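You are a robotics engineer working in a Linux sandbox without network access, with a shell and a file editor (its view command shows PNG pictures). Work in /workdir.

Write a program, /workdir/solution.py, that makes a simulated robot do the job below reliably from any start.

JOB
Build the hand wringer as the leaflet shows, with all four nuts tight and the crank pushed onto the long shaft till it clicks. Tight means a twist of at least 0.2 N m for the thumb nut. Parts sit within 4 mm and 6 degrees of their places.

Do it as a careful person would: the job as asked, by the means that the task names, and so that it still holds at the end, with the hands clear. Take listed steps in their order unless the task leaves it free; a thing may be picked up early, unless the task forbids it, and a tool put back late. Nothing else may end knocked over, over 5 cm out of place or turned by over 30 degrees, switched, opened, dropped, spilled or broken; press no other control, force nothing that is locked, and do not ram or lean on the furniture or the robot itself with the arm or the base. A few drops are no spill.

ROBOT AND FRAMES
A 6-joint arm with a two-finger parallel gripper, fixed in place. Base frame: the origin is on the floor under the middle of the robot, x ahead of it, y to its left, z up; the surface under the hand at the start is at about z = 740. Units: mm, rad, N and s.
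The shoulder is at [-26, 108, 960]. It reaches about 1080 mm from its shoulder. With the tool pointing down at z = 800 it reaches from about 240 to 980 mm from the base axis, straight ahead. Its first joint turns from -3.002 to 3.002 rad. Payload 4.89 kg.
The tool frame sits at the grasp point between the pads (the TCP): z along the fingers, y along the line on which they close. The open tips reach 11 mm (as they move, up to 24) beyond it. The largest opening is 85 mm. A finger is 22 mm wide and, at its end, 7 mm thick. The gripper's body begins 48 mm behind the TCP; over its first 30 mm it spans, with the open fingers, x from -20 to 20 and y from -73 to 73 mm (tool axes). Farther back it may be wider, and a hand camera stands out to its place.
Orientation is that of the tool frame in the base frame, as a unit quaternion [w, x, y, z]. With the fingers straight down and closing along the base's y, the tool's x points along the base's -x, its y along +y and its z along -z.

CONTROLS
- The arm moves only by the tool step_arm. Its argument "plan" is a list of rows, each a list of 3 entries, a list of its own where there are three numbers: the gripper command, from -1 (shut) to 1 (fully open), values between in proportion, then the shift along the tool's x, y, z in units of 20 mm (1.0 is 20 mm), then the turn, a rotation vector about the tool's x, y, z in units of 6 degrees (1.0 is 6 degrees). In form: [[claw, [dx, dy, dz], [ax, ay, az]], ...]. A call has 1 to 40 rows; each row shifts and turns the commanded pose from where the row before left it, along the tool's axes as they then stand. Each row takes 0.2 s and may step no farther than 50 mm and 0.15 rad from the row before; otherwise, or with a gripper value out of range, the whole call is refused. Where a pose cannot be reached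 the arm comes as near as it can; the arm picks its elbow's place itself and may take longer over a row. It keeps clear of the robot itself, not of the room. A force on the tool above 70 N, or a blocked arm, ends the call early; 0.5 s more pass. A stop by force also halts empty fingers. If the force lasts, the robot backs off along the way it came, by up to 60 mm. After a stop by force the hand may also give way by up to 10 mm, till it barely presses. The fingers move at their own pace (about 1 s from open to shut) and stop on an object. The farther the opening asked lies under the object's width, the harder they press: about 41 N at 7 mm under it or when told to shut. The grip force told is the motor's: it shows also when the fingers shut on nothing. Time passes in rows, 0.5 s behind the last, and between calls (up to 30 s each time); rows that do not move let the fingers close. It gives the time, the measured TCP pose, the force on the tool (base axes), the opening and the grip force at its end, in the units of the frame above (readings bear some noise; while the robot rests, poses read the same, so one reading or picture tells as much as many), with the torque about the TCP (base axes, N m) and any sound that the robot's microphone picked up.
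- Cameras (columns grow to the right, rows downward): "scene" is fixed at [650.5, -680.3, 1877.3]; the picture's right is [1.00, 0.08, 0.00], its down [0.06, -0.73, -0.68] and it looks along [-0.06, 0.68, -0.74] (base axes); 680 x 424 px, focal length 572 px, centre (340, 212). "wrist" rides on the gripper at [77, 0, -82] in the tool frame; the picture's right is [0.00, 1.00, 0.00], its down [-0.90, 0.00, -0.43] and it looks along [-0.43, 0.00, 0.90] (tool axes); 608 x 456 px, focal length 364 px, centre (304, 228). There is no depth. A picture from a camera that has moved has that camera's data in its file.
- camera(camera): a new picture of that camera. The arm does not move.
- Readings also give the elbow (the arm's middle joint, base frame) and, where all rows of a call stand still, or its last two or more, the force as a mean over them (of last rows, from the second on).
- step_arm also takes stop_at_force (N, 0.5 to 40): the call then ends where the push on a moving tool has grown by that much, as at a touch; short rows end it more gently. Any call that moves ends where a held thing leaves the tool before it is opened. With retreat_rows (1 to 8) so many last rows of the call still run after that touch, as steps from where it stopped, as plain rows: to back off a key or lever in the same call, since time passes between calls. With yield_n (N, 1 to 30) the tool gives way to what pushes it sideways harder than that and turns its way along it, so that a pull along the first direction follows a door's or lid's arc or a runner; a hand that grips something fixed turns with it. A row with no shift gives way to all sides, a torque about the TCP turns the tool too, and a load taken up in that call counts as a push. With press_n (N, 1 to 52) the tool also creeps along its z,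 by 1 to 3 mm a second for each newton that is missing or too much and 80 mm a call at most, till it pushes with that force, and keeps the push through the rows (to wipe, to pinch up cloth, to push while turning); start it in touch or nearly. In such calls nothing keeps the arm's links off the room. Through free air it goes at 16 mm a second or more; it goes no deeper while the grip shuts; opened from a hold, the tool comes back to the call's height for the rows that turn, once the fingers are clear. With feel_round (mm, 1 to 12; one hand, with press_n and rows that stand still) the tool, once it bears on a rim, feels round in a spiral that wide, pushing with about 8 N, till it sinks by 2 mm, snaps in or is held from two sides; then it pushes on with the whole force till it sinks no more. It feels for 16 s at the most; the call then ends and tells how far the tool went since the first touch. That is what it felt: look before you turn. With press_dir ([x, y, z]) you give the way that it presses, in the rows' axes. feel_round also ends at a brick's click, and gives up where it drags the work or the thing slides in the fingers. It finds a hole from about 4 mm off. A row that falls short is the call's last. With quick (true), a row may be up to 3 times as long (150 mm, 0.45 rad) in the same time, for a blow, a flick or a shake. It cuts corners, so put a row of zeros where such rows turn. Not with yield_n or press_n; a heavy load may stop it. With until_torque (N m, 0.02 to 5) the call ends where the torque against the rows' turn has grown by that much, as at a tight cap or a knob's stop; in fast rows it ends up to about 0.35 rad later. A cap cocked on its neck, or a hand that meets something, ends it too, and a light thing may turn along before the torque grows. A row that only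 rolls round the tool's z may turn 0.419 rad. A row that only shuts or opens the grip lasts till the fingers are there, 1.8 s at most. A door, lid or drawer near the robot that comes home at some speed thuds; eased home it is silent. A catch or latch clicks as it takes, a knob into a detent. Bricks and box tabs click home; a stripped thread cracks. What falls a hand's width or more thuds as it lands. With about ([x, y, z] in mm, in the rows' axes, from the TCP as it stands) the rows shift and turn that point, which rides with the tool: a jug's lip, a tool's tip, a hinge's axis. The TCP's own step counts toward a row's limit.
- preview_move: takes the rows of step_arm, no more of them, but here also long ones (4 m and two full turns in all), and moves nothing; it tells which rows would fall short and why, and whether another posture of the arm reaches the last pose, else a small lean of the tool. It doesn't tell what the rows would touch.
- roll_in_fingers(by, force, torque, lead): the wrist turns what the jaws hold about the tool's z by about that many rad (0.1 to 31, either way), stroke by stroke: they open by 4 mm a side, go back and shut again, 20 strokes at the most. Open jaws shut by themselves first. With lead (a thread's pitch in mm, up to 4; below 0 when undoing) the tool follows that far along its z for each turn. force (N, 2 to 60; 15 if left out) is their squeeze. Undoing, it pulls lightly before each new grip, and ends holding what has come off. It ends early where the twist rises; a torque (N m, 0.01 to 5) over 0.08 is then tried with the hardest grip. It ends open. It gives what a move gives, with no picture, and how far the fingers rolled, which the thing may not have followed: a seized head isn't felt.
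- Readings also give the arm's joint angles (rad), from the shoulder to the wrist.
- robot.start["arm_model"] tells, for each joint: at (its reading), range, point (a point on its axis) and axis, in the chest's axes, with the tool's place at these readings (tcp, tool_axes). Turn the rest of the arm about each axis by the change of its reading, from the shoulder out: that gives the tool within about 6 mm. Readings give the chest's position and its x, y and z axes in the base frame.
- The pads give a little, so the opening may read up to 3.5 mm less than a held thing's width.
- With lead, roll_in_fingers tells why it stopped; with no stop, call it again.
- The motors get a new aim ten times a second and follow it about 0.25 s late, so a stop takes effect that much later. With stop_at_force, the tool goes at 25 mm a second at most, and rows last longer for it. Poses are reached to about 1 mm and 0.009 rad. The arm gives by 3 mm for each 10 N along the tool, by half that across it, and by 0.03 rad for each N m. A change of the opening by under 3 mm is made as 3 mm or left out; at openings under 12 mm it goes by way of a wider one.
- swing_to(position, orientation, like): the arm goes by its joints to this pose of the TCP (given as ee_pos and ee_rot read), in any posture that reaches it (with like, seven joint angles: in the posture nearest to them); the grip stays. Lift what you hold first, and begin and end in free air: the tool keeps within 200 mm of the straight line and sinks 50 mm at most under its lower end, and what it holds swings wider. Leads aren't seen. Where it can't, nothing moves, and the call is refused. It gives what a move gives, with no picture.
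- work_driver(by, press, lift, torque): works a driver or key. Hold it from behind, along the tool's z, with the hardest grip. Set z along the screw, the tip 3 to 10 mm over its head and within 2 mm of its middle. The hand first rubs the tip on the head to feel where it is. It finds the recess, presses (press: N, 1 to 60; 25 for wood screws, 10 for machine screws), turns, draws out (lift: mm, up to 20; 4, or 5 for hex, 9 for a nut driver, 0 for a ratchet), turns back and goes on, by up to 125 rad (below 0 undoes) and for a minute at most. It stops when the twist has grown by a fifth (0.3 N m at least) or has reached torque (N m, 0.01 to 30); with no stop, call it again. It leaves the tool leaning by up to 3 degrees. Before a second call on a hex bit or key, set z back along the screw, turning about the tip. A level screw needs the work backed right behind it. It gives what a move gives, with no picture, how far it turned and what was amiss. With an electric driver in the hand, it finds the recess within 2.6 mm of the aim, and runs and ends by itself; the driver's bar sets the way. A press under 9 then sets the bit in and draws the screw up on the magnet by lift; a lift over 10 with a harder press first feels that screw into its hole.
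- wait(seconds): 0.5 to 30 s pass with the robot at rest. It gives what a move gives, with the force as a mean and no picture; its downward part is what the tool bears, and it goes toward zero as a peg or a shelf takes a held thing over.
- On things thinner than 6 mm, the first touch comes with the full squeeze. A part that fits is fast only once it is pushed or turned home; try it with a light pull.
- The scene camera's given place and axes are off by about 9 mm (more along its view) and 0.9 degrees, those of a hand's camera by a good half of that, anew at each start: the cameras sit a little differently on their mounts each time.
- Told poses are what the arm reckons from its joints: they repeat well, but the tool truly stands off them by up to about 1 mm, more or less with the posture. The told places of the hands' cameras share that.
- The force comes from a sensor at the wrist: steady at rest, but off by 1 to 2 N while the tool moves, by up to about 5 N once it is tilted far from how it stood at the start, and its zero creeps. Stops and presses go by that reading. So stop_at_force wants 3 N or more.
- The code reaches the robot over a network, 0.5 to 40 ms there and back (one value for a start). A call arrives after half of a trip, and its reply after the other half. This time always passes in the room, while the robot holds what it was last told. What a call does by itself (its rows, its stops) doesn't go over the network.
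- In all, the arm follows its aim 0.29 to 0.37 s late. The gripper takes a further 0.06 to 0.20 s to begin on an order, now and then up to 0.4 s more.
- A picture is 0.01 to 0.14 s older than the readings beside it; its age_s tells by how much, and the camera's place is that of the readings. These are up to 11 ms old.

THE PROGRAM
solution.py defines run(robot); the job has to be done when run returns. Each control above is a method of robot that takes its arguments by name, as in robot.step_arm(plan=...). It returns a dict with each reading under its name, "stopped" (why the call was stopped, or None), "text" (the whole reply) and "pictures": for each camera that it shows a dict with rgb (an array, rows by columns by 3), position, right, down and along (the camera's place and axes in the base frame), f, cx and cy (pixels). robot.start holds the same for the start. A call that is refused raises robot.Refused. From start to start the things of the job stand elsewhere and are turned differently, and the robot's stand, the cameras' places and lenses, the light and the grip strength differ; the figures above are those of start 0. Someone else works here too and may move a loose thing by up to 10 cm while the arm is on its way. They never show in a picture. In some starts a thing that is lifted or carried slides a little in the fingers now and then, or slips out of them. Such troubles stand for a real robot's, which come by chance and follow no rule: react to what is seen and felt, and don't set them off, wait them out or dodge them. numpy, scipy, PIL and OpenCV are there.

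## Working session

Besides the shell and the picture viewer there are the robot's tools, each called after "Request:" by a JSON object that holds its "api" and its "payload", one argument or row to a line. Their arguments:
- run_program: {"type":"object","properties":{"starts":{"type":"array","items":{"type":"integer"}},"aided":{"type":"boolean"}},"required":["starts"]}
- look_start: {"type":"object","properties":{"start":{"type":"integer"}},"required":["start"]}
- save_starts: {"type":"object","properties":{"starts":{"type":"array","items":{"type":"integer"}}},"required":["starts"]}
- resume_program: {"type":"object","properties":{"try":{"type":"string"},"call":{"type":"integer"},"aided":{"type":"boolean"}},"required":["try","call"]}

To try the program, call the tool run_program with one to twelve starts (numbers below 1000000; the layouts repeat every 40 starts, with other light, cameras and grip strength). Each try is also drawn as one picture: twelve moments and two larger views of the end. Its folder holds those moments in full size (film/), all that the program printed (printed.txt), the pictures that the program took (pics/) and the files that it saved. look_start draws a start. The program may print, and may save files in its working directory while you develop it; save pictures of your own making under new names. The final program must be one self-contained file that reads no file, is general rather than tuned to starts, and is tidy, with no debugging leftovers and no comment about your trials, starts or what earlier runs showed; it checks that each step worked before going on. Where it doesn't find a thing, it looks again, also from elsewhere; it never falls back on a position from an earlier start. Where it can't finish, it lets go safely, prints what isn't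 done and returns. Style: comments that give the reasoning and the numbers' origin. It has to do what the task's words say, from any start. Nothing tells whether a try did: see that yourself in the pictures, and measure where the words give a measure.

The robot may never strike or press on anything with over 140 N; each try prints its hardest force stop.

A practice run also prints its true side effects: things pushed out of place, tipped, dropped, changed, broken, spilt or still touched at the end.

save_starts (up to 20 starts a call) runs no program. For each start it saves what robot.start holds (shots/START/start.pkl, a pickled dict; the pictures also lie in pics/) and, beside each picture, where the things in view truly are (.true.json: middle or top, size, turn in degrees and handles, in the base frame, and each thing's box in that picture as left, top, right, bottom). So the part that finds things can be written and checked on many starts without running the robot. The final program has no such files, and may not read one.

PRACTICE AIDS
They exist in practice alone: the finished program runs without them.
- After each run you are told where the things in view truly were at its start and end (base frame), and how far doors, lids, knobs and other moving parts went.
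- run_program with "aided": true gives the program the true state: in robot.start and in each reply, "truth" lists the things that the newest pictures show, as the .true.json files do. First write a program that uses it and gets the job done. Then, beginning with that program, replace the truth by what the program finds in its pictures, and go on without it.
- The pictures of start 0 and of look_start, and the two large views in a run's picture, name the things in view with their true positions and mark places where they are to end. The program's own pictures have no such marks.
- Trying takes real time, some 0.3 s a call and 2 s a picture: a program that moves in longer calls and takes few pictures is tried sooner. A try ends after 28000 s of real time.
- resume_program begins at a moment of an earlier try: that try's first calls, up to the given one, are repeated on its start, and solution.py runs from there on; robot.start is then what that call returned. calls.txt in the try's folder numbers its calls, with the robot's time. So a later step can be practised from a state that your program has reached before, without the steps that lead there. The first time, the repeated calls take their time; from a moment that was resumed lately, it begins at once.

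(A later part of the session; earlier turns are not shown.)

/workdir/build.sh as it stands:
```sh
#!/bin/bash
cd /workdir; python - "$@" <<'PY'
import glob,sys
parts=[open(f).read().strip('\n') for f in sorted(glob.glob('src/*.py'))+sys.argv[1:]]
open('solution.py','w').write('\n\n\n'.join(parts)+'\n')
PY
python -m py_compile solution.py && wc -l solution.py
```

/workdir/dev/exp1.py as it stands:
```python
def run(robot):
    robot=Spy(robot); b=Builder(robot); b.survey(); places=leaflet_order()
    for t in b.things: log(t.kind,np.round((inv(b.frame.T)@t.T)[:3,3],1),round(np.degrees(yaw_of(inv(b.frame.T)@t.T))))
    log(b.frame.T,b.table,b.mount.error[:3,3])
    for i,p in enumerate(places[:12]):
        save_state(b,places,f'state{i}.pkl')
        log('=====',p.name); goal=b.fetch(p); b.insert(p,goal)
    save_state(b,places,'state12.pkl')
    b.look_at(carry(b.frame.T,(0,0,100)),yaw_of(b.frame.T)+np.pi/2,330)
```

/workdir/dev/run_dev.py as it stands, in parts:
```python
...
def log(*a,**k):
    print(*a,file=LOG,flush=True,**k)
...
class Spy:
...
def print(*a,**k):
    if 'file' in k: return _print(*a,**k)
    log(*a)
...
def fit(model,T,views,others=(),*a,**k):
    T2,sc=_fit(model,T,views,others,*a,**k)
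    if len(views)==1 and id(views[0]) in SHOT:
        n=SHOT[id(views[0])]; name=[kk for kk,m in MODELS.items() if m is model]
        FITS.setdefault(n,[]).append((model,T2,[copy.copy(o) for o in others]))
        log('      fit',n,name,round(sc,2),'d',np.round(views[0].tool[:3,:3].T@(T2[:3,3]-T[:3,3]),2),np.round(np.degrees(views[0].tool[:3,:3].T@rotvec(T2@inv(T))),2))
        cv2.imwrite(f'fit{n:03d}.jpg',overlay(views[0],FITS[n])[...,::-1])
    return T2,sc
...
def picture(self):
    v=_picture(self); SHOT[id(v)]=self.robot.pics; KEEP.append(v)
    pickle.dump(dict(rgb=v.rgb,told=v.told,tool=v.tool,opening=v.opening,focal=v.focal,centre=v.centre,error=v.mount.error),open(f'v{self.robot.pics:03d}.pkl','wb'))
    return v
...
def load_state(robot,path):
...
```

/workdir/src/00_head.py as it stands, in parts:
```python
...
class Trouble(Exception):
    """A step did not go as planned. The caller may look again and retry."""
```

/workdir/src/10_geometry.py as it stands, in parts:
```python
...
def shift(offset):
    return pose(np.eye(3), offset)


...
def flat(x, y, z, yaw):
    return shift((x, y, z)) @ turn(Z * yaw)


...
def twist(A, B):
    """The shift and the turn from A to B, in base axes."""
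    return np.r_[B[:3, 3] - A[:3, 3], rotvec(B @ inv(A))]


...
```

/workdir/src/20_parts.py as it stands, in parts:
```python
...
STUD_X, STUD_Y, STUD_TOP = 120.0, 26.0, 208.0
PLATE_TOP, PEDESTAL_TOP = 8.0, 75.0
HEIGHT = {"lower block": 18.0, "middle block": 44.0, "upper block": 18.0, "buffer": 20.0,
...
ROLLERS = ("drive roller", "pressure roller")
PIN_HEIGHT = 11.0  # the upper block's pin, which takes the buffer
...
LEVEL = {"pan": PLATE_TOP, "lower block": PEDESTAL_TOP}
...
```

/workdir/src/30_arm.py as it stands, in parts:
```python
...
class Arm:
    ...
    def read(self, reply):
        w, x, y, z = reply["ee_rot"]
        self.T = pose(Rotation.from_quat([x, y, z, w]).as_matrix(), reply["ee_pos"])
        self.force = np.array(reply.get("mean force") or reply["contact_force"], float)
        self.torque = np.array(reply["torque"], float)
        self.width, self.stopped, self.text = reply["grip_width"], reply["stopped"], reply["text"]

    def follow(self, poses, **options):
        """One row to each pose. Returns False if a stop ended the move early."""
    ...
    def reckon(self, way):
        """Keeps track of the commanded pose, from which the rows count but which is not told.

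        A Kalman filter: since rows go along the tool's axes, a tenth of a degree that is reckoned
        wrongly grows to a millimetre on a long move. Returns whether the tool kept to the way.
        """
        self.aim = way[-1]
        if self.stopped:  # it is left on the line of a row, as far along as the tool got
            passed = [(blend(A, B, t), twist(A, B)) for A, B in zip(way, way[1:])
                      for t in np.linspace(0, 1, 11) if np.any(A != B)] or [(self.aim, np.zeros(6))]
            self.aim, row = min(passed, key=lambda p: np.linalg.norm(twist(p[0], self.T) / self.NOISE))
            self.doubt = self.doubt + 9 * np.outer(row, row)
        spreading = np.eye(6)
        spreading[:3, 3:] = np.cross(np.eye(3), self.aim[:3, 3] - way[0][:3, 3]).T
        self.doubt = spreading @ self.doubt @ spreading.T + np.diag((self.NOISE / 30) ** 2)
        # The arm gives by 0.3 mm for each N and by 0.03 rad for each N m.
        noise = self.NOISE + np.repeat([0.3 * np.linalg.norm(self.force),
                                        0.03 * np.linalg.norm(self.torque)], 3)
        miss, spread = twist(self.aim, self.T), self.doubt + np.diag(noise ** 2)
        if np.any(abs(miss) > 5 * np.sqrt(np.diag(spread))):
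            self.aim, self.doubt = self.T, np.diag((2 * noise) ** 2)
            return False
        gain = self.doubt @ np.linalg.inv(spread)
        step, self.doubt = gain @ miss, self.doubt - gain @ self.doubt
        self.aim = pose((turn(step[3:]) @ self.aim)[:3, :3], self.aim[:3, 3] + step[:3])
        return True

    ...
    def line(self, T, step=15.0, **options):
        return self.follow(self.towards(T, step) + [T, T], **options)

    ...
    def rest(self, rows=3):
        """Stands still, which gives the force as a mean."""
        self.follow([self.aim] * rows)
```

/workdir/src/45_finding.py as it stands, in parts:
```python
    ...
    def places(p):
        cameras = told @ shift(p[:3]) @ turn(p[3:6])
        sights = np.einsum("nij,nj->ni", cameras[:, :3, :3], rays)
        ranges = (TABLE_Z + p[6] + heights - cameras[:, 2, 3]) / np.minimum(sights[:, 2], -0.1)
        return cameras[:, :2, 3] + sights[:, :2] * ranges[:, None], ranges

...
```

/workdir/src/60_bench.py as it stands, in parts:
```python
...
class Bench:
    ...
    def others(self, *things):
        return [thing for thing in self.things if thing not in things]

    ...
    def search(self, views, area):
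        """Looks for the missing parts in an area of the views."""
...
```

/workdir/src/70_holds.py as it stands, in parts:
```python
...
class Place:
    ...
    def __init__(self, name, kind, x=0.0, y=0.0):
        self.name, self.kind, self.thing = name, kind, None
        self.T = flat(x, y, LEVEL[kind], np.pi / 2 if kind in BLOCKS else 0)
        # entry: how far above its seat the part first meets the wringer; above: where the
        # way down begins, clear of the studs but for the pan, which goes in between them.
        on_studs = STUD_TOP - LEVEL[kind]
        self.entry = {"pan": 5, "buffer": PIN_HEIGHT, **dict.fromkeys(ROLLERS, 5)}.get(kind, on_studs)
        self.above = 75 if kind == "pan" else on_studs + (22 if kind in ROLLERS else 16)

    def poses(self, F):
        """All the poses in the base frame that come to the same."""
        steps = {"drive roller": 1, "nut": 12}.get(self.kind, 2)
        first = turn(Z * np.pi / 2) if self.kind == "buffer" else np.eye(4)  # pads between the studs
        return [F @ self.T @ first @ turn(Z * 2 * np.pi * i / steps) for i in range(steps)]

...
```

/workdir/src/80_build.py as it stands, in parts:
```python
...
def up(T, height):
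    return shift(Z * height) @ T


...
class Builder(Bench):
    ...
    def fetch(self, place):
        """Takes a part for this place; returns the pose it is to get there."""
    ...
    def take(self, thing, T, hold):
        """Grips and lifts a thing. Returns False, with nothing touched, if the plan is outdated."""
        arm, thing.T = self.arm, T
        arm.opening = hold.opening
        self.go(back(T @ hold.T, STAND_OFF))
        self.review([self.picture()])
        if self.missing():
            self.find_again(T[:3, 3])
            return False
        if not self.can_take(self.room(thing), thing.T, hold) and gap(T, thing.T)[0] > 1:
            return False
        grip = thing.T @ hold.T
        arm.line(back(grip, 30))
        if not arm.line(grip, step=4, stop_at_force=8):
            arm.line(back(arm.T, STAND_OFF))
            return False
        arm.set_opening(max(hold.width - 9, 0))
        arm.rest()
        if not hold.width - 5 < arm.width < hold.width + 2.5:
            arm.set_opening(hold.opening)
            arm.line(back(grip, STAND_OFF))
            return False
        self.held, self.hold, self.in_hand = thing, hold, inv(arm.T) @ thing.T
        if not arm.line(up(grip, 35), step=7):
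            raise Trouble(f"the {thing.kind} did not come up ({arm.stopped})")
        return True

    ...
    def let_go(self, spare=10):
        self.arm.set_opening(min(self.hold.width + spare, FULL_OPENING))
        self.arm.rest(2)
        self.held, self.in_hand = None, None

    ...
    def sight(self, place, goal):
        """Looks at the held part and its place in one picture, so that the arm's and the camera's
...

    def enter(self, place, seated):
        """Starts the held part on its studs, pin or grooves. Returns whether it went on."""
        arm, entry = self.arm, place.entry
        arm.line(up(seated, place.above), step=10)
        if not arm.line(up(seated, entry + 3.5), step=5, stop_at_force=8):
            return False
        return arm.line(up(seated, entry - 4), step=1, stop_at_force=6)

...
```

```bash
cd /workdir/runs/013_start4 && grep -v "^#.*camera" log.txt | grep -v "step [123]  " | sed 's/stop_at_force/saf/' | cut -c1-190 | sed -n '36,160p'
```

```text
#17 t49 step 23  [ 446.5 -654.3  848.1] F [ 0.2 -0.2 -0.1] M [0.01 0.08 0.  ] w 22.8 0.0  err [-0.3  0.5  0.3] [-0.1 -0.1 -0. ]
      fit 9 ['pan'] 0.8 d [ 0.16 -0.53 -0.  ] [-0.    0.   -0.05]
#19 t51 step 6  [ 446.6 -653.8  803.1] F [ 0.2 -0.3  0.1] M [0.   0.01 0.  ] w 22.8 0.0  err [0.1 0.9 0.3] [-0.1 -0.1 -0.1]
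#20 t54 step 10 {'saf': 8} [ 446.4 -654.6  772.8] F [-0.2 -0.2 -0.1] M [ 0.   -0.05  0.01] w 22.8 0.0  err [-0.1  0.2  0.1] [-0.1 -0.1 -0.1]
#23 t59 step 7  [ 446.3 -654.   807.4] F [ 0.4 -0.4 -2.1] M [ 0.06  0.12 -0.05] w 2.7 38.1  err [-0.2  0.8 -0.3] [-0.1  0.1 -0.1]
#24 t68 step 40  [ 694.3 -340.8  881.7] F [ 0.1 -0.3 -1. ] M [0. 0. 0.] w 2.7 37.9  #25 t70 step 4  [ 694.8 -341.1  855.3] F [-0.  -0.6 -1.4] M [ 0.03 -0.02  0.01] w 2.7 38.2  err [-0.7  0.6
      fit 10 ['pan'] 0.76 d [ 1.15 -0.41  2.43] [ 0.16 -0.86 -0.43]
#28 t75 step 16 {'saf': 8} [ 696.4 -338.9  792.3] F [ 0.2 -0.4 -1.3] M [-0.07 -0.05  0.04] w 2.7 37.8  err [0.1 1.6 0.6] [-0.2 -0.3  0.3]
#29 t78 step 10 {'saf': 6} [ 696.  -339.3  785.1] F [ 0.  -0.5 -1.5] M [ 0.02 -0.02 -0.01] w 2.7 38.1  err [-0.3  1.2  0.9] [-0.2 -0.3  0.3]
#30 t80 step 6 {'saf': 8} [ 696.1 -339.6  781.8] F [ 0.1 -0.8  0.4] M [ 0.17 -0.03 -0.01] w 2.7 38.3  err [-0.2  0.9  1. ] [-0.  -0.4  0.3]
   down to [-0.2  1.  -1.4] 0 [ 0.09 -0.83  0.35] False
#33 t84 step 10  [ 695.7 -340.1  868.3] F [-0.  -0.5 -0.8] M [ 0.03  0.   -0.01] w 12.8 0.1  err [-0.6  0.4  0.1] [-0.   0.2  0.3]
STATE state1.pkl after call 33
===== left lower block
#34 t89 step 20  [579.7 -75.4 844. ] F [ 0.1 -0.7  0.2] M [0.08 0.02 0.02] w 36.0 0.0  err [-1.2  0.5 -0.1] [ 0.  -0.   0.2]
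      fit 11 ['lower block'] 0.84 d [ 0.19 -0.23  0.  ] [ 0.    0.   -0.04]
      fit 11 ['middle block'] 0.77 d [ 0.1  -0.05  0.  ] [0.   0.   0.03]
      fit 11 ['middle block'] 0.75 d [ 0.   -0.09  0.  ] [0.   0.   0.12]
      fit 11 ['upper block'] 0.8 d [ 0.22 -0.53  0.  ] [0.   0.   0.08]
#36 t91 step 5  [580.  -75.7 798.7] F [ 0.3 -0.3 -0.3] M [-0.01  0.    0.01] w 36.0 0.1  err [-0.7  0.3 -0.4] [ 0.  -0.   0.2]
#37 t94 step 10 {'saf': 8} [579.9 -75.7 769.6] F [0.2 0.2 0.2] M [-0.1   0.06  0.  ] w 36.0 0.0  err [-0.8  0.2  0.4] [-0.  -0.   0.2]
#40 t98 step 7  [580.1 -75.5 804.1] F [-0.  -0.5 -0.7] M [ 0.09  0.05 -0.01] w 20.1 36.1  err [-0.7  0.5 -0. ] [-0.  -0.   0.2]
#41 t105 step 29  [ 767.7 -244.7  994.5] F [ 0.1 -0.7 -0.3] M [0.11 0.03 0.01] w 20.1 36.2  err [-0.7  0.3  0.7] [-0.3 -0.   0.3]
      fit 12 ['lower block'] 0.8 d [-0.7  -1.22  0.4 ] [ 0.23 -0.44 -0.35]
      fit 12 ['stud tip'] 0.66 d [-0.06 -0.21  0.  ] [0. 0. 0.]
   mark [-0.11 -0.2   0.  ] 0.66
#43 t107 step 6  [ 744.7 -220.2  995.1] F [ 0.  -0.6 -0.8] M [ 0.08 -0.02  0.01] w 20.1 36.3  err [-0.6  0.7  0.9] [-0.2 -0.1  0. ]
#44 t109 step 5 {'saf': 8} [ 744.6 -220.2  982. ] F [ 0.2 -0.5 -0.3] M [0.03 0.06 0.04] w 20.1 35.7  err [-0.7  0.7  0.3] [-0.2 -0.1  0. ]
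#45 t111 step 10 {'saf': 6} [ 744.9 -220.6  976.1] F [ 0.8 -1.1  2.1] M [ 0.02 -0.03  0.01] w 20.1 35.6  err [-0.5  0.4  1.9] [-0.3 -0.3  0. ]
#46 t113 step 23 {'saf': 12} [ 745.2 -220.6  956.5] F [ 0.2 -0.6  0.1] M [0.06 0.03 0.03] w 20.1 35.8 stopped in row 7: F err [-0.2  0.4  0. ] [-0.2 -0.1  0. ]
   down to [ -0.2   0.4 111.4] 25 [ 0.2 -0.6  0.1] True
#49 t117 step 6  [ 744.4 -220.5 1003.9] F [ 0.3 -0.7 -0.9] M [ 0.11  0.04 -0.03] w 30.4 0.1  err [-1.   0.5 -0.2] [-0.2 -0.1  0. ]
STATE state2.pkl after call 49
===== right lower block
#50 t121 step 16  [ 618.8 -164.1  844.1] F [ 0.1 -0.6 -0.2] M [0.06 0.   0.02] w 27.2 0.0  err [-0.5  0.2 -0. ] [ 0.3  0.  -0.3]
      fit 13 ['lower block'] 0.85 d [ 0.23 -0.3  -0.  ] [-0.   -0.    0.03]
      fit 13 ['middle block'] 0.8 d [ 0.18 -0.17  0.  ] [ 0.   0.  -0.2]
#52 t123 step 6  [ 618.4 -164.   798.6] F [ 0.  -0.2 -0.2] M [-0.03 -0.01  0.04] w 27.2 0.0  err [-0.5  0.3 -0.4] [ 0.3  0.  -0.3]
#53 t126 step 10 {'saf': 8} [ 617.9 -164.5  768.6] F [ 0.1 -0.8 -0.1] M [0.09 0.04 0.02] w 27.2 0.0  err [-1.  -0.2 -0.5] [ 0.3  0.  -0.3]
#56 t131 step 8  [ 617.8 -163.8  804.6] F [-0.1 -0.5 -1.1] M [ 0.04  0.   -0.02] w 20.1 34.0  err [-1.1  0.5  0.4] [-0.3 -0.  -0.3]
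#57 t136 step 22  [ 597.5 -414.9  993.2] F [-0.1 -0.2 -0.7] M [ 0.   -0.03 -0.01] w 20.1 34.2  err [-0.9  0.4  0.4] [0.  0.  0.2]
      fit 14 ['lower block'] 0.82 d [-0.69 -1.41  0.38] [ 0.24 -0.1   0.08]
      fit 14 ['stud tip'] 0.73 d [ 0.04 -0.33  0.  ] [0. 0. 0.]
   mark [-0.26 -0.21  0.  ] 0.73
#59 t138 step 6  [ 574.6 -390.8  993.3] F [-0.3 -0.6 -0.9] M [ 0.11 -0.03  0.02] w 20.1 33.8  err [-1.2  0.3  0.3] [-0.2  0.1  0.1]
#60 t139 step 5 {'saf': 8} [ 574.9 -390.8  981.2] F [ 0.  -0.6 -0.5] M [ 0.07 -0.02  0.02] w 20.1 34.4  err [-0.9  0.3  0.6] [-0.2  0.1  0.1]
#61 t142 step 10 {'saf': 6} [ 575.1 -391.2  973.3] F [ 0.9 -1.6 -0.2] M [ 0.07  0.03 -0.02] w 20.1 34.1  err [-0.7 -0.   0.3] [-0.2  0.1  0.1]
#62 t144 step 22 {'saf': 12} [ 575.2 -390.8  956. ] F [ 0.7 -0.8  0.5] M [0.   0.03 0.02] w 20.1 34.2 stopped in row 6: F err [-0.6  0.3 -0. ] [-0.3 -0.   0.1]
   down to [ -0.6   0.4 112. ] 26 [ 0.7 -0.8  0.5] True
#65 t148 step 6  [ 575.2 -390.7 1002.9] F [-0.1 -0.7 -1. ] M [ 0.12  0.   -0.01] w 30.4 0.0  err [-0.6  0.5 -0.1] [-0.3 -0.   0.1]
STATE state3.pkl after call 65
===== drive roller
#66 t153 step 23  [880.6 -59.  853.5] F [ 0.3 -0.6 -0.6] M [0.07 0.   0.04] w 58.5 0.1  err [-1.   0.6  0.2] [ 0.   0.1 -0.2]
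      fit 15 ['top bar'] 0.76 d [-0.12  0.23 -0.  ] [ 0.   -0.   -0.09]
      fit 15 ['drive roller'] 0.79 d [-0.11 -0.02 -0.  ] [-0.    0.    0.03]
      fit 15 ['pressure roller'] 0.74 d [-0.2  -0.33 -0.  ] [-0.    0.    0.01]
#68 t156 step 6  [880.7 -59.3 808.6] F [-0.2 -0.4 -0.3] M [ 0.02 -0.05  0.  ] w 58.5 0.1  err [-0.9  0.4  0.3] [ 0.   0.1 -0.2]
#69 t158 step 10 {'saf': 8} [880.9 -59.5 778.1] F [-0.1 -0.4 -0.2] M [ 0.05 -0.04  0.02] w 58.5 0.1  err [-0.7  0.2 -0.1] [ 0.   0.1 -0.2]
#72 t164 step 8  [880.6 -59.7 812.4] F [ 0.2 -0.3 -5.2] M [ 0.09  0.08 -0.01] w 43.5 41.8  err [-1.1  0.1 -0.8] [ 0.2  0.2 -0.1]
#73 t173 step 37  [ 650.3 -317.8  979.9] F [ 0.  -0.7 -4.6] M [0.04 0.05 0.01] w 43.5 41.8  err [-0.9 -0.2 -0.5] [-0.  -0.1 -0.1]
      fit 16 ['drive roller'] 0.73 d [-0.05 -0.51  0.77] [ 0.12  0.26 -0.11]
#76 t180 step 28 {'saf': 8} [ 649.9 -316.8  853.3] F [ 0.  -0.3 -4.4] M [-0.05  0.02  0.  ] w 43.5 41.2 heard: thud err [-0.9  0.5  0.7] [0.1 0.2 0. ]
#77 t183 step 10 {'saf': 6} [ 650.2 -316.7  846.3] F [-0.  -0.7 -4.6] M [0.02 0.08 0.03] w 43.5 42.6  err [-0.6  0.6  1.2] [0.1 0.2 0. ]
#78 t185 step 6 {'saf': 8} [ 650.1 -317.   843.4] F [-0.3 -0.2 -1.8] M [ 0.07 -0.11  0.1 ] w 43.5 42.1  err [-0.6  0.3  1.7] [0.1 0.2 0. ]
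   down to [-0.7  0.3 -0.7] 0 [-0.32 -0.22 -1.82] False
#81 t191 step 15  [ 649.8 -317.6  992.3] F [ 0.2 -0.3 -0.4] M [ 0.07  0.08 -0.04] w 54.1 0.1  err [-0.9 -0.3  1.1] [0.1 0.2 0. ]
STATE state4.pkl after call 81
===== left middle block
#82 t194 step 12  [ 551.9 -185.8  862.4] F [ 0.2 -0.7 -0.8] M [0.1  0.06 0.  ] w 36.0 0.0  err [-1.1 -0.1  0.7] [-0.1 -0.1  0.2]
      fit 17 ['middle block'] 0.8 d [-0.81 -0.11  0.  ] [0.   0.   0.26]
      fit 17 ['middle block'] 0.84 d [-0.83 -0.18  0.  ] [0.   0.   0.06]
      fit 17 ['upper block'] 0.81 d [-0.59 -0.34  0.  ] [-0.   -0.   -0.14]
      fit 17 ['buffer'] 0.83 d [-0.24 -0.43  0.  ] [-0.01 -0.01 -2.63]
#84 t196 step 6  [ 552.3 -185.8  817.6] F [ 0.3 -0.5 -0.3] M [0.04 0.05 0.02] w 36.0 0.0  err [-1.5  0.1  0.9] [-0.1 -0.1  0.3]
#85 t199 step 10 {'saf': 8} [ 553.3 -186.2  786.8] F [ 0.1 -0.5 -0.4] M [0.03 0.03 0.  ] w 36.0 0.1  err [-0.5 -0.3  0.2] [-0.1 -0.1  0.3]
#88 t204 step 7  [ 552.8 -185.8  821.4] F [-0.1 -0.  -1.2] M [-0.05  0.02 -0.03] w 20.1 36.3  err [-1.   0.1 -0.2] [-0.1 -0.1 -0.2]
#89 t210 step 27  [ 767.4 -245.  1011. ] F [-0.3 -0.1 -0.9] M [-0.03 -0.1   0.01] w 20.1 36.7  err [-0.9 -0.   0.1] [ 0.1 -0.2  0. ]
      fit 18 ['middle block'] 0.76 d [-0.04 -1.15 -0.16] [ 0.11 -0.06 -0.13]
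      fit 18 ['stud tip'] 0.69 d [-0.   -0.29 -0.  ] [0. 0. 0.]
   mark [-0.2 -0.2  0. ] 0.69
#91 t212 step 6  [ 744.8 -221.8 1011. ] F [ 0.2 -0.6 -1. ] M [0.1  0.03 0.  ] w 20.1 36.6  err [-1.1 -0.3  0.3] [-0.  -0.2  0.2]
#92 t213 step 5 {'saf': 8} [ 744.9 -221.8  998.9] F [-0.2 -0.9 -0.9] M [ 0.13 -0.02  0.02] w 20.1 36.5  err [-1.  -0.3  0.7] [-0.  -0.2  0.2]
#93 t216 step 10 {'saf': 6} [ 744.6 -221.8  991.7] F [-0.4 -0.5 -0.7] M [ 0.01 -0.04  0.01] w 20.1 36.2  err [-1.2 -0.3  1. ] [-0.  -0.2  0.2]
#94 t222 step 24 {'saf': 12} [ 745.2 -221.6  883.2] F [-0.1 -0.3 -0.7] M [ 0.01 -0.04  0.  ] w 20.1 36.6  err [-0.7 -0.1  0.5] [-0.  -0.2  0.2]
#95 t224 step 8 {'saf': 8} [ 745.4 -221.5  879.3] F [ 0.1 -0.4  2.1] M [0.08 0.12 0.02] w 20.1 36.5  err [-0.5  0.   2.1] [-0.  -0.1  0.2]
   down to [-0.5  0.  -0.3] 0 [ 0.12 -0.39  2.09] False
#98 t230 step 14  [ 744.7 -221.1 1020.7] F [ 0.  -0.5 -0.7] M [ 0.02  0.04 -0.01] w 30.4 0.0  err [-1.2  0.4  0. ] [ 0.  -0.1  0.2]
STATE state5.pkl after call 98
===== right middle block
#99 t235 step 24  [630.7 -21.6 861.4] F [-0.2 -0.5 -0.2] M [ 0.02 -0.03  0.01] w 36.4 0.1  err [-1.3  0.6 -0.2] [ 0. -0.  0.]
      fit 19 ['middle block'] 0.84 d [0.2  0.03 0.  ] [ 0.    0.   -0.35]
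#101 t237 step 5  [631.2 -22.4 816.8] F [-0.1 -0.4 -0.1] M [0.04 0.02 0.04] w 36.4 0.1  err [-0.6 -0.1  0.2] [0.1 0.1 0.2]
#102 t240 step 10 {'saf': 8} [631.2 -22.3 786.1] F [0.  0.  0.3] M [0.   0.01 0.01] w 36.4 0.1  err [-0.6  0.  -0.5] [0.1 0.1 0.2]
#105 t244 step 8  [630.9 -22.2 820.9] F [-0.4 -0.1 -1.5] M [ 0.02 -0.05 -0.02] w 20.1 34.0  err [-1.   0.1 -0.7] [0.1 0.1 0.2]
#106 t252 step 32  [ 598.5 -414.6 1009.4] F [-0.5 -0.3 -0.7] M [ 0.05 -0.03 -0.01] w 20.1 34.3  err [-1.2 -0.2 -0.7] [-0.1  0.1  0.2]
      fit 20 ['middle block'] 0.79 d [-0.28 -0.26 -0.4 ] [ 0.05 -0.21 -0.39]
      fit 20 ['stud tip'] 0.73 d [-0.02 -0.52  0.  ] [0. 0. 0.]
   mark [-0.35 -0.38  0.  ] 0.73
#108 t254 step 6  [ 574.9 -391.3 1009.2] F [-0.2 -0.7 -1.1] M [ 0.1  -0.01  0.  ] w 20.1 34.1  err [-1.3  0.2 -0.6] [-0.4 -0.   0.1]
#109 t255 step 5 {'saf': 8} [ 575.  -391.   996.3] F [-0.  -0.3 -0.6] M [-0.01  0.    0.01] w 20.1 33.8  err [-1.2  0.5 -1. ] [-0.4  0.   0.1]
#110 t258 step 10 {'saf': 6} [ 575.1 -391.3  989.2] F [ 0.1 -0.3 -0.6] M [-0.04 -0.03  0.01] w 20.1 33.5  err [-1.1  0.2 -0.6] [-0.4  0.   0.1]
#111 t260 step 24 {'saf': 12} [ 575.1 -391.4  973.6] F [ 0.2 -0.6  0.6] M [0.07 0.01 0.  ] w 20.1 34.4 stopped in row 6: F err [-1.1  0.1 -0. ] [-0.3  0.   0.1]
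   down to [-1.2  0.2 94.8] 0 [ 0.2 -0.6  0.6] True
#114 t264 step 6  [ 575.  -391.3 1019.7] F [-0.2 -0.3 -1.2] M [ 0.04 -0.03 -0.04] w 30.4 0.0  err [-1.3  0.2 -0.1] [-0.3 -0.   0.1]
STATE state6.pkl after call 114
===== pressure roller
#115 t270 step 24  [938.9  -2.4 852.9] F [-0.6 -0.5 -0.1] M [ 0.06 -0.15  0.02] w 58.5 0.0  err [-0.4  0.5 -0.2] [-0.  -0.1 -0.1]
      fit 21 ['pressure roller'] 0.81 d [ 0.1  -0.52 -0.  ] [-0.    0.   -0.07]
#117 t271 step 5  [938.6  -3.4 808. ] F [-0.3 -0.2 -0.2] M [ 0.01 -0.05  0.01] w 58.5 0.0  err [-0.3 -0.1 -0.1] [-0.1 -0.1 -0.2]
#118 t274 step 10 {'saf': 8} [938.5  -3.5 778.6] F [0.2 0.1 0. ] M [-0.02  0.02  0.01] w 58.5 0.1  err [-0.4 -0.2  0.3] [-0.  -0.1 -0.2]
#121 t279 step 7  [938.5  -2.8 812.6] F [-0.2  0.  -4.8] M [ 0.02  0.03 -0.02] w 43.5 42.2  err [-0.4  0.5 -0.6] [-0.  -0.  -0.2]
#122 t289 step 38  [ 650.9 -316.8  981.1] F [ 0.  -0.4 -2.2] M [-0.21  0.23  0.01] w 43.5 41.7  err [-0.5  0.6  0.2] [-0.5  0.4 -0. ]
      fit 22 ['pressure roller'] 0.8 d [-0.12 -0.64  1.07] [ 0.16  0.41 -0.05]
#125 t293 step 19 {'saf': 8} [ 650.1 -316.3  942. ] F [-0.3 -0.3 -4.8] M [-0.01  0.03 -0.03] w 43.2 41.8 stopped in row 11: F err [-0.7  0.8 -0. ] [-0.5  0.3  0. ]
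   blocked at [ -0.6   1.3 -53.1] [-0.3 -0.3 -4.8]
#126 t294 step 5  [ 649.3 -315.6  947.5] F [-0.1 -0.8 -5.1] M [0.03 0.07 0.  ] w 43.2 41.3  err [-0.8  0.7  0.3] [ 0.2 -0.3  0. ]
#127 t296 step 5  [ 650.4 -315.8  982.2] F [-0.4 -0.1 -5. ] M [-0.04 -0.04 -0.01] w 43.2 41.8  err [-0.4  1.3  0.2] [ 0.1 -0.   0. ]
      fit 23 ['pressure roller'] 0.37 d [-0.98 -0.88  9.42] [ 0.22 11.74 -0.69]
```

```bash
cd /workdir && python - <<'EOF'
p='src/30_arm.py'; s=open(p).read()
s=s.replace("np.diag((self.NOISE / 30) ** 2)","np.diag((self.NOISE / 6) ** 2)")
open(p,'w').write(s)
p='src/20_parts.py'; s=open(p).read()
s=s.replace("PLATE_TOP, PEDESTAL_TOP =","SHOULDER = 187.0  # here the stud's thinner thread ends; a hole that is 0.5 mm off catches on it\nPLATE_TOP, PEDESTAL_TOP =")
open(p,'w').write(s)
p='src/80_build.py'; s=open(p).read()
a=s.index('    def enter(')
s=s[:a]+'''    def height(self, seated):
        return self.arm.T[2, 3] - seated[2, 3]

    def wiggle(self, seated, radius):
        """Leans on what is in the way with some 6 N and circles, so that the part can slip in."""
        pressed, middle = up(seated, self.height(seated) - 2), (seated @ self.in_hand)[:3, 3]
        poses = []
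        for t in np.linspace(0, 1, 24):
            angle, reach = 6 * np.pi * t, radius * (0.4 + 0.6 * t)
            # The turn is out of step with the circle and moves the part's ends half as far.
            yaw = 0.5 * reach / self.held.model.size * np.sin(0.7 * angle)
            poses.append(flat(*middle + reach * np.array([np.cos(angle), np.sin(angle), 0]), yaw)
                         @ shift(-middle) @ pressed)
        self.arm.follow(poses + [pressed] * 2)

    def work_down(self, seated, height, beyond=0.0):
        """Lowers the held part gently to a height over its seat. Returns whether it got there."""
        for radius in (1.8, 2.4, 3.5, None):
            self.arm.line(up(seated, height - beyond), step=1, stop_at_force=7)
            print("   down to", np.round(self.arm.T[:3, 3] - seated[:3, 3], 1), round(height), self.arm.force)
            if self.height(seated) < height + 2:
                return True
            if radius:
                self.wiggle(seated, radius)
        return False

    def lower(self, place, seated):
        """Brings the held part down, slowly wherever it may catch. Returns whether it got down."""
        arm, lowest = self.arm, self.lowest(place, seated)
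        for ledge in place.ledges + [lowest]:
            if self.height(seated) > ledge + 6:
                arm.line(up(seated, ledge + 3), step=5, stop_at_force=10)
            if not self.work_down(seated, max(ledge - 4, lowest), 0 if ledge else 3):
                return False
        return True

    def insert(self, place, goal):
        arm, thing = self.arm, self.held
        for _ in range(3):
            seated = self.sight(place, goal)
            arm.line(up(seated, place.above), step=10)
            if self.lower(place, seated):
                break
            arm.line(up(seated, place.above), step=5)
        else:
            raise Trouble(f"the {place.name} does not go on")
        thing.T, thing.loose, place.thing = goal, False, thing
        self.let_go()
        arm.line(up(seated, place.above + 10), step=12)
        view = self.picture()
        T, score = fit(thing.model, goal, [view], self.others(thing), 2.0, (2, 2, 5, 0.03, 0.03, 0.03))
        print("   check", np.round(twist(goal, T)[:3], 1), np.round(np.degrees(twist(goal, T)[3:]), 1), round(score, 2))
'''
open(p,'w').write(s)
p='src/70_holds.py'; s=open(p).read()
a=s.index("        # entry: how far"); b=s.index("    def poses(self, F)")
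s=s[:a]+'''        # The heights over its seat at which the part may catch, and where the way down begins:
        # clear of the studs, but for the pan, which goes in between them.
        tips, shoulder = STUD_TOP - LEVEL[kind], SHOULDER - LEVEL[kind]
        self.ledges = {"pan": [], "buffer": [PIN_HEIGHT], "nut": [tips],
                       **dict.fromkeys(ROLLERS, [])}.get(kind, [tips, shoulder])
        self.above = 75 if kind == "pan" else tips + (22 if kind in ROLLERS else 16)

'''+s[b:]
open(p,'w').write(s)
EOF
sed -i 's/arm.line(up(seated, ledge + 3), step=5, stop_at_force=10)/arm.line(up(seated, ledge + (3 if ledge else 8)), step=5, stop_at_force=10)/; s/if self.height(seated) > ledge + 6:/if self.height(seated) > ledge + 9:/' src/80_build.py
./build.sh dev/run_dev.py dev/exp1.py
```

```text
1748 solution.py
```

Request:
{"api": "run_program", "payload": {
  "starts": [4]
}}

```text
start 4: the program ran to its end; ended at 571 s after 248 calls; force stops 0; side effects: none; picture: runs/014_start4/film.png
truly, at the start (base frame, mm): lower bearing block middle [581.0, -76.0, 749.0], turned 47.0 degrees; middle bearing block middle [632.0, -22.0, 762.0], turned -44.0 degrees; upper bearing block middle [482.0, -163.0, 754.0], turned -38.0 degrees; rubber buffer middle [673.0, -619.0, 750.0], turned -59.0 degrees; lower bearing block middle [619.0, -165.0, 749.0], turned 45.0 degrees; middle bearing block middle [553.0, -186.0, 762.0], turned -88.0 degrees; upper bearing block middle [323.0, -337.0, 754.0], turned -34.0 degrees; rubber buffer middle [497.0, -316.0, 750.0], turned 146.0 degrees; drive roller middle [882.0, -61.0, 768.0], turned -135.0 degrees; pressure roller middle [950.0, -13.0, 768.0], turned -135.0 degrees; top bar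 middle [809.0, -112.0, 746.0], turned -45.0 degrees; drip pan middle [495.0, -658.0, 753.0], turned -94.0 degrees; thumb nut middle [628.0, -497.0, 748.0], turned 5.0 degrees; thumb nut middle [497.0, -428.0, 748.0], turned 15.0 degrees; thumb nut middle [398.0, -279.0, 748.0], turned 180.0 degrees; thumb nut middle [251.0, -651.0, 748.0], turned 162.0 degrees
truly, at the end (base frame, mm): lower bearing block middle [747.0, -223.0, 824.0], turned 45.0 degrees; middle bearing block middle [576.0, -393.0, 855.0], turned -135.0 degrees; upper bearing block middle [575.0, -393.0, 892.0], turned 45.0 degrees; lower bearing block middle [577.0, -393.0, 824.0], turned 44.0 degrees; middle bearing block middle [747.0, -222.0, 855.0], turned -135.0 degrees; upper bearing block middle [746.0, -222.0, 892.0], turned 45.0 degrees; rubber buffer middle [745.0, -221.0, 905.0], turned 155.0 degrees; drive roller middle [652.0, -318.0, 832.0], turned -45.0 degrees; pressure roller middle [663.0, -306.0, 876.0], turned -45.0 degrees; top bar middle [662.0, -307.0, 921.0], turned 45.0 degrees; drip pan middle [661.0, -307.0, 761.0], turned 45.0 degrees; thumb nut middle [628.0, -497.0, 748.0], turned 5.0 degrees; thumb nut middle [497.0, -428.0, 748.0], turned 15.0 degrees; thumb nut middle [398.0, -279.0, 748.0], turned 180.0 degrees; thumb nut middle [251.0, -651.0, 748.0], turned 162.0 degrees; wringer crank middle [376.0, -492.0, 751.0], turned -166.0 degrees
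```

```bash
cd /workdir/runs/014_start4 && grep -E "=====|down to|check|mark|STATE|heard|step 26 " log.txt | sed 's/stop_at_force/saf/' | cut -c1-170; python - <<'EOF'
import re,numpy as np
e=[]
for l in open('log.txt'):
    m=re.search(r'F \[(.*?)\].*err \[(.*?)\] \[(.*?)\]',l)
    if m and 'stopped' not in l:
        F=np.array(m[1].split(),float)
        if np.linalg.norm(F)<2: e.append(np.r_[np.array(m[2].split(),float),np.array(m[3].split(),float)])
e=np.array(e); print(len(e),e.mean(0).round(2),e.std(0).round(2),abs(e).max(0))
EOF
```

```text
STATE state0.pkl after call 16
===== drip pan
   down to [-0.3  0.5 -1.5] 0 [ 0.2  -0.22  0.94]
   check [-0.5  0.3  0.7] [ 0.4  0.4 -0.3] 0.79
STATE state1.pkl after call 33
===== left lower block
   mark [ 0.06 -0.1   0.  ] 0.72
   down to [ -0.1   0.2 128.7] 129 [-0.19 -0.74 -0.17]
   down to [ -0.5  -0.2 107.3] 108 [ 0.63 -1.58 -0.52]
   down to [-0.6  0.2 24.9] 25 [ 1.71 -2.62  0.59]
   check [0.1 0.2 0.9] [0.1 0.2 0.1] 0.83
STATE state2.pkl after call 53
===== right lower block
   mark [-0.15 -0.29  0.  ] 0.74
   down to [ -0.2  -0.  129.5] 129 [ 0.17 -0.35 -0.32]
   down to [ -0.1  -0.1 107.9] 108 [ 0.31 -0.3  -0.29]
   down to [-0.1  0.3 24.6] 26 [ 0.15 -0.86 -0.59]
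   check [-0.  -0.2  0.7] [ 0.1 -0.  -0.6] 0.84
STATE state3.pkl after call 73
===== drive roller
   down to [ 0.5 -0.3 -0.8] 0 [-0.9 -0.1 -1.6]
   check [ 0.6 -1.2  0.2] [-0.1 -0.1  0. ] 0.8
STATE state4.pkl after call 89
===== left middle block
   mark [-0.09 -0.2   0.  ] 0.72
   down to [  0.5   0.4 111.2] 111 [-0.61 -0.5  -0.65]
   down to [ 0.9  0.2 89.7] 90 [-0.33 -0.26 -0.84]
   down to [ 0.5 -0.  -0.3] 0 [-0.96  0.33  3.71]
   check [0.1 0.1 0.9] [-0.1  0.   0. ] 0.83
STATE state5.pkl after call 109
===== right middle block
   mark [ 0.26 -0.59  0.  ] 0.67
   down to [  0.2   0.4 110.4] 111 [-0.31 -0.14 -0.21]
   down to [ 0.2  0.  89.9] 90 [-0.08 -0.03 -0.88]
   down to [-0.2 -0.1  0.3] 0 [-0.71  0.61  5.33]
   check [ 0.1 -0.8  0.7] [-0.1 -0.3  0.1] 0.83
STATE state6.pkl after call 129
===== pressure roller
   down to [ 2.2  0.3 -0.8] 0 [-0.52  0.57  1.9 ]
   check [1.1 0.7 0.3] [-0.4  0.1  0.1] 0.77
STATE state7.pkl after call 145
===== left upper block
   mark [-0.16  0.05  0.  ] 0.68
   down to [ 0.3 -0.6 66.7] 67 [ 1.05 -1.82  0.48]
   down to [ 0.1 -0.3 49.4] 46 [ 1.77 -1.04  7.02]
#160 t378 step 26  [ 746.2 -221.2  959. ] F [ 1.  -1.4 -0.8] M [-0.03 -0.03 -0.01] w 20.1 35.9  err [ 0.5 -0.  -0.1] [-0.3 -0.3  0.2]
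   down to [ 0.6  0.2 46.1] 46 [ 0.03 -0.84 -0.2 ]
   down to [ 0.8 -0.  -0.9] 0 [-0.81 -0.16  3.79]
   check [ 0.5  0.  -1.5] [-0.7 -0.3 -0.1] 0.83
STATE state8.pkl after call 167
===== right upper block
   mark [-0.13 -0.01  0.  ] 0.71
   down to [ 0.3 -0.8 66.9] 67 [ 0.17  0.28 -0.28]
   down to [ 0.2 -0.3 45.7] 46 [-0.04 -0.04 -0.21]
   down to [ 0.5 -0.3  2.8] 0 [-0.3 -1.   0.5]
#184 t432 step 26  [ 569.7 -385.6  906.8] F [-1.3 -1.9  1.7] M [-0.04  0.   -0.01] w 20.1 34.0  err [-0.3 -0.1  0.4] [-0.   0.1  0.2]
   down to [-0.3 -0.2  1.4] 0 [-0.9 -0.5  0.3]
   check [ 0.  -0.9 -0.8] [ 0.3 -0.6  0.4] 0.82
STATE state9.pkl after call 189
===== left buffer
   mark [-0.32  1.2   0.  ] 0.83
   down to [-0.2  0.1 10.1] 7 [-1.41  0.4   7.25]
#202 t472 step 26  [ 746.1 -220.5  931.9] F [ 1.1 -2.2  0.3] M [-0.1  -0.04 -0.01] w 18.4 23.2  err [ 0.5 -0.3  0. ] [-0.4 -0.1 -0. ]
   down to [ 0.5 -0.3  8.1] 7 [ 1.05 -2.52  0.26]
   down to [ 0.2 -0.5 -0.8] 0 [ 2.46 -3.39  3.24]
   check [-0.6  1.2  0.2] [-0.9 -0.1  0.1] 0.8
STATE state10.pkl after call 208
===== right buffer
   mark [-0.53 -0.83  0.  ] 0.83
   down to [ 0.5 -0.6  7.8] 7 [-0.55 -0.33  1.44]
   down to [ 0.6 -0.7  7.6] 0 [-0.2 -0.7  0.2]
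#222 t518 step 26  [ 575.4 -391.3  931.3] F [ 0.5 -0.6 -0.5] M [-0.03 -0.05  0.01] w 18.9 25.1  err [ 0.2 -0.3  0.1] [0.1 0.  0.1]
   down to [ 0.2 -0.3 -2.1] 0 [-0.52 -0.13  3.28]
   check [-0.6 -0.2 -1.3] [-0.8 -0.9 -0. ] 0.81
STATE state11.pkl after call 227
===== top bar
   mark [ 0.19 -0.57  0.  ] 0.74
   mark [-0.34 -0.05  0.  ] 0.69
   down to [ 0.2  0.4 28.7] 29 [-0.37 -0.06 -3.16]
   down to [ 0.7 -0.   8.2] 8 [-0.68  0.05 -3.17]
   down to [ 0.6  0.4 -0. ] 0 [-0.77  1.02  3.72]
   check [ 1.3  0.4 -0.4] [0.1 0.1 0. ] 0.8
STATE state12.pkl after call 246
163 [ 0.02  0.04 -0.08 -0.06  0.02  0.01] [0.35 0.27 0.49 0.15 0.14 0.14] [1.3 0.7 2.1 0.4 0.4 0.4]
```

View /workdir/runs/014_start4/film.png

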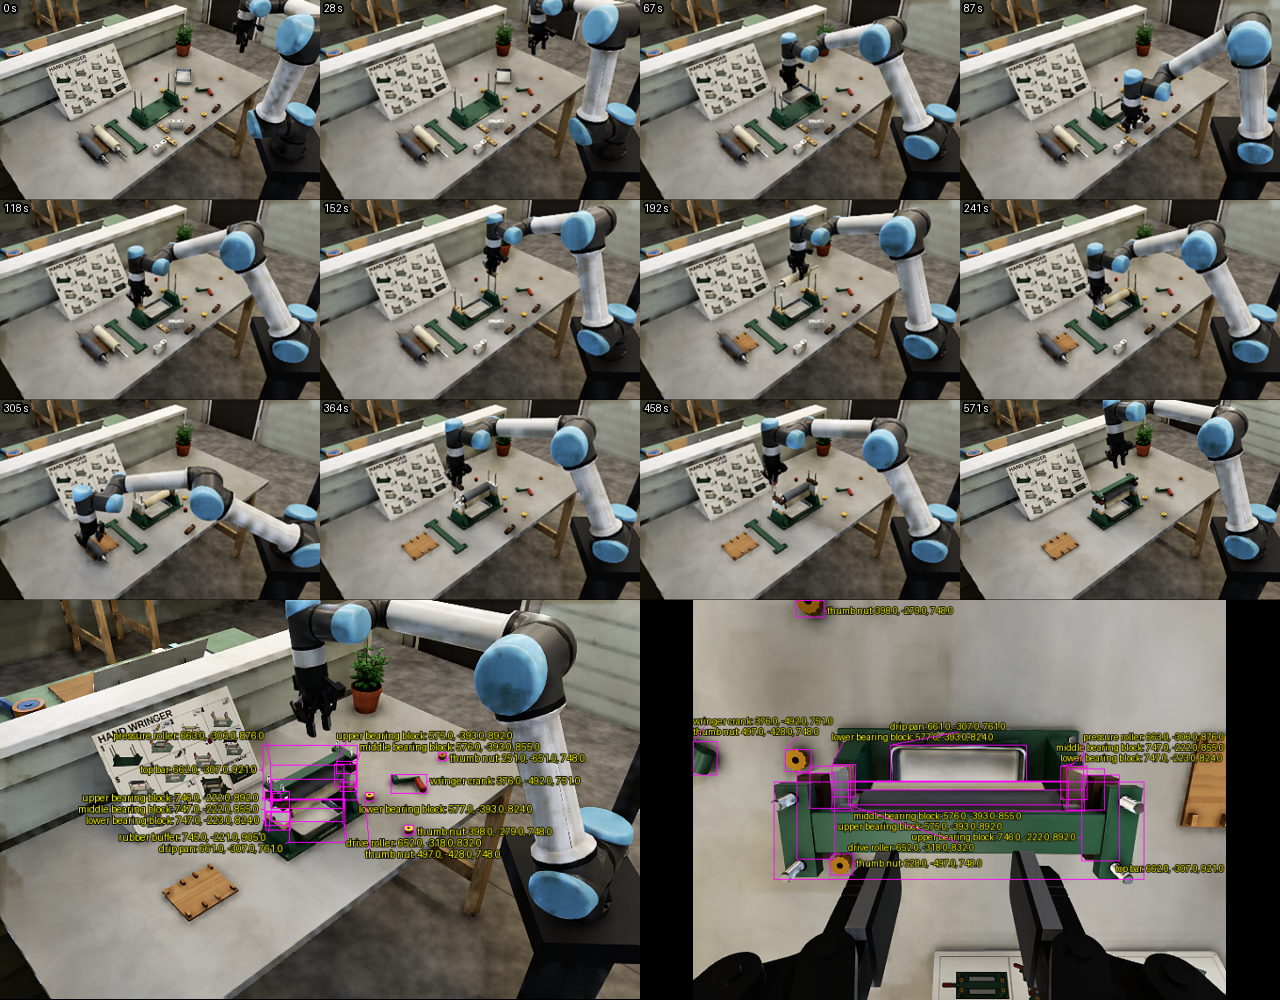

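```bash
cd /workdir && cat > dev/exp2.py <<'EOF'
def run(robot):
    robot=Spy(robot); b,places=load_state(robot,'/workdir/runs/014_start4/state12.pkl'); arm=b.arm
    p=places[13]; log('=====',p.name); goal=b.fetch(p)
    seated=b.sight(p,goal)
    arm.line(up(seated,p.above),step=10)
    arm.line(up(seated,24),step=5,stop_at_force=8)
    arm.line(up(seated,10),step=0.5,stop_at_force=4)
    log('touch at',b.height(seated), b.hold.lean)
    arm.rest()
    for i in range(4):
        o=robot.roll_in_fingers(by=31,lead=1.25,torque=0.35); arm.read(o)
        log('height',b.height(seated),{k:v for k,v in o.items() if k not in('text','pictures')} if i==0 else '')
        if o['stopped']: break
    arm.aim=arm.T; arm.opening=arm.width; b.held=None
    arm.line(up(arm.T,45)); b.picture()
EOF
sed -i 's/a.aim=d\[.aim.\]; /a.aim=d["aim"]; a.doubt=np.diag(Arm.NOISE**2)\/6; /' dev/run_dev.py && ./build.sh dev/run_dev.py dev/exp2.py
```

```text
1754 solution.py
```

Request:
{"api": "resume_program", "payload": {
  "try": "014_start4",
  "call": 246
}}

```text
start 4: the program ran to its end; ended at 782 s after 18 calls; force stops 0; side effects: none; picture: runs/015_start4/film.png
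truly, at the start (base frame, mm): lower bearing block middle [581.0, -76.0, 749.0], turned 47.0 degrees; middle bearing block middle [632.0, -22.0, 762.0], turned -44.0 degrees; upper bearing block middle [482.0, -163.0, 754.0], turned -38.0 degrees; rubber buffer middle [673.0, -619.0, 750.0], turned -59.0 degrees; lower bearing block middle [619.0, -165.0, 749.0], turned 45.0 degrees; middle bearing block middle [553.0, -186.0, 762.0], turned -88.0 degrees; upper bearing block middle [323.0, -337.0, 754.0], turned -34.0 degrees; rubber buffer middle [497.0, -316.0, 750.0], turned 146.0 degrees; drive roller middle [882.0, -61.0, 768.0], turned -135.0 degrees; pressure roller middle [950.0, -13.0, 768.0], turned -135.0 degrees; top bar middle [809.0, -112.0, 746.0], turned -45.0 degrees; drip pan middle [495.0, -658.0, 753.0], turned -94.0 degrees; thumb nut middle [628.0, -497.0, 748.0], turned 5.0 degrees; thumb nut middle [497.0, -428.0, 748.0], turned 15.0 degrees; thumb nut middle [398.0, -279.0, 748.0], turned 180.0 degrees; thumb nut middle [251.0, -651.0, 748.0], turned 162.0 degrees
truly, at the end (base frame, mm): lower bearing block middle [747.0, -223.0, 824.0], turned 45.0 degrees; middle bearing block middle [576.0, -393.0, 855.0], turned -135.0 degrees; upper bearing block middle [576.0, -393.0, 892.0], turned 45.0 degrees; lower bearing block middle [577.0, -393.0, 824.0], turned 44.0 degrees; middle bearing block middle [747.0, -223.0, 855.0], turned -135.0 degrees; upper bearing block middle [746.0, -222.0, 892.0], turned 45.0 degrees; rubber buffer middle [746.0, -222.0, 905.0], turned 156.0 degrees; drive roller middle [653.0, -318.0, 832.0], turned -45.0 degrees; pressure roller middle [663.0, -306.0, 876.0], turned -45.0 degrees; top bar middle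 [661.0, -307.0, 922.0], turned 45.0 degrees; drip pan middle [661.0, -307.0, 761.0], turned 45.0 degrees; thumb nut middle [497.0, -428.0, 748.0], turned 15.0 degrees; thumb nut middle [398.0, -279.0, 748.0], turned 180.0 degrees; thumb nut middle [558.0, -374.0, 934.0], turned -39.0 degrees; wringer crank middle [376.0, -492.0, 751.0], turned -166.0 degrees
```

```bash
cd /workdir/runs/015_start4 && cut -c1-900 log.txt
```

```text
===== front right nut
#247 t575 step 28  [ 252.4 -651.4  841.4] F [-0.7 -0.5 -0.1] M [ 0.06 -0.07  0.02] w 40.5 0.0  err [ 0.4  0.1 -0.5] [ 0.1 -0.1  0. ]
#248 camera 1
      fit 1 ['nut'] 0.83 d [0.77 0.01 0.  ] [ 0.01  0.01 -3.36]
#249 t577 step 5  [ 252.1 -651.2  796.9] F [-0.5 -0.2 -0.6] M [-0.04 -0.05  0.02] w 40.5 0.1  err [ 0.2 -0.3 -0.6] [-0.1 -0.1  0.3]
#250 t579 step 10 {'stop_at_force': 8} [ 252.2 -650.7  767.7] F [-0.2  0.  -0.3] M [ 0.   -0.04  0.02] w 40.5 0.1  err [ 0.4  0.1 -0. ] [-0.1 -0.1  0.2]
#251 t582 step 1  [ 252.2 -650.7  767.9] F [-0.2  0.1 -0.2] M [-0.03 -0.03  0.01] w 24.0 42.1  err [0.4 0.1 0.1] [-0.1 -0.1  0.1]
#252 t583 step 3  [ 252.2 -650.7  767.9] F [-0.2  0.1 -0.2] M [ 0.   -0.04  0.01] w 24.0 42.0  err [0.3 0.1 0.1] [-0.1 -0.   0.1]
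#253 t585 step 8  [ 251.2 -650.9  802.7] F [-0.7  0.1 -1.3] M [-0.06 -0.08 -0.01] w 24.0 41.8  err [-0.4 -0.1 -0.1] [-0.1 -0.1  0.2]
#254 t591 step 28  [ 583.4 -397.7  991.6] F [-0.7 -0.6 -1. ] M [ 0.12 -0.1  -0.01] w 24.0 42.1  err [-0.1  0.1 -0.3] [ 0.3 -0.  -0. ]
#255 camera 2
      fit 2 ['nut'] 0.79 d [ 0.1   0.32 -0.58] [-0.05 -0.93 -0.01]
      fit 2 ['stud tip'] 0.68 d [ 0.08 -0.08 -0.  ] [0. 0. 0.]
   mark [-0.11 -0.    0.  ] 0.68
#256 t593 step 6  [ 558.7 -374.2  990.1] F [-0.2  0.  -0.8] M [-0.01  0.04 -0.01] w 24.0 42.0  err [-0.1 -0.3 -0.9] [ 0.2 -0.1 -0.1]
#257 t595 step 5 {'stop_at_force': 8} [ 559.1 -374.4  978.5] F [-0.6 -0.1 -0.8] M [ 0.   -0.1   0.02] w 24.0 41.2  err [ 0.3 -0.4  0.1] [ 0.2 -0.1 -0.1]
#258 t602 step 31 {'stop_at_force': 4} [ 558.3 -373.7  964. ] F [-0.5  0.2 -0.7] M [-0.04 -0.07  0.02] w 24.0 41.6  err [-0.4  0.2 -0.3] [ 0.2 -0.1 -0.1]
touch at 9.687517040933699 0.0
#259 t603 step 3  [ 558.3 -373.7  964. ] F [-0.5  0.2 -0.7] M [-0.07 -0.04  0.01] w 24.0 41.3  err [-0.3  0.1 -0.2] [ 0.2 -0.1 -0.1]
#260 t668 roll 0 {'by': 31, 'lead': 1.25, 'torque': 0.35} [ 558.8 -373.5  961.3] F [-0.5 -0.4 -0.9] M [ 0.05 -0.07 -0.01] w 36.0 0.1 fingers rolled: 18.5 | strokes: 7
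height 6.987517040933653 {'stopped': None, 'clock': 668.1, 'ee_pos': [558.8, -373.5, 961.3], 'ee_rot': [-0.014, 0.976, -0.216, -0.002], 'contact_force': [-0.6, -0.4, -0.9], 'mean force': [-0.46, -0.4, -0.89], 'torque': [0.05, -0.07, -0.01], 'grip_width': 36.0, 'finger_force': 0.1, 'joint angles': [-0.867, 0.363, 0.0, 1.606, 1.948, 1.552, 2.712], 'elbow': [163.2, -111.2, 1357.0], 'chest position': [-0.0, -0.0, 960.0], 'chest axes': [[1.0, 0.0, 0.0], [0.0, 1.0, 0.0], [0.0, 0.0, 1.0]], 'fingers rolled': 18.5, 'strokes': 7}
#261 t733 roll 0 {'by': 31, 'lead': 1.25, 'torque': 0.35} [ 558.7 -374.   958.8] F [-0.6 -0.1 -0.4] M [ 0.   -0.04  0.01] w 36.0 0.0 fingers rolled: 15.708 | strokes: 6
height 4.487517040933653 
#262 t781 roll 0 {'by': 31, 'lead': 1.25, 'torque': 0.35} [ 558.6 -374.3  957.8] F [-0.7 -0.1 -0.6] M [-0.05 -0.07  0.  ] w 36.0 0.0 fingers rolled: 7.348 | strokes: 5 | stopped: the twist at the wrist rose to the torque asked for
height 3.4875170409336533 
#263 t782 step 5  [ 558.6 -374.  1002.9] F [-0.8 -0.2 -0.5] M [ 0.02 -0.08 -0.01] w 36.0 0.1  err [0.  0.3 0.1] [ 0.  0. -0.]
#264 camera 3
```

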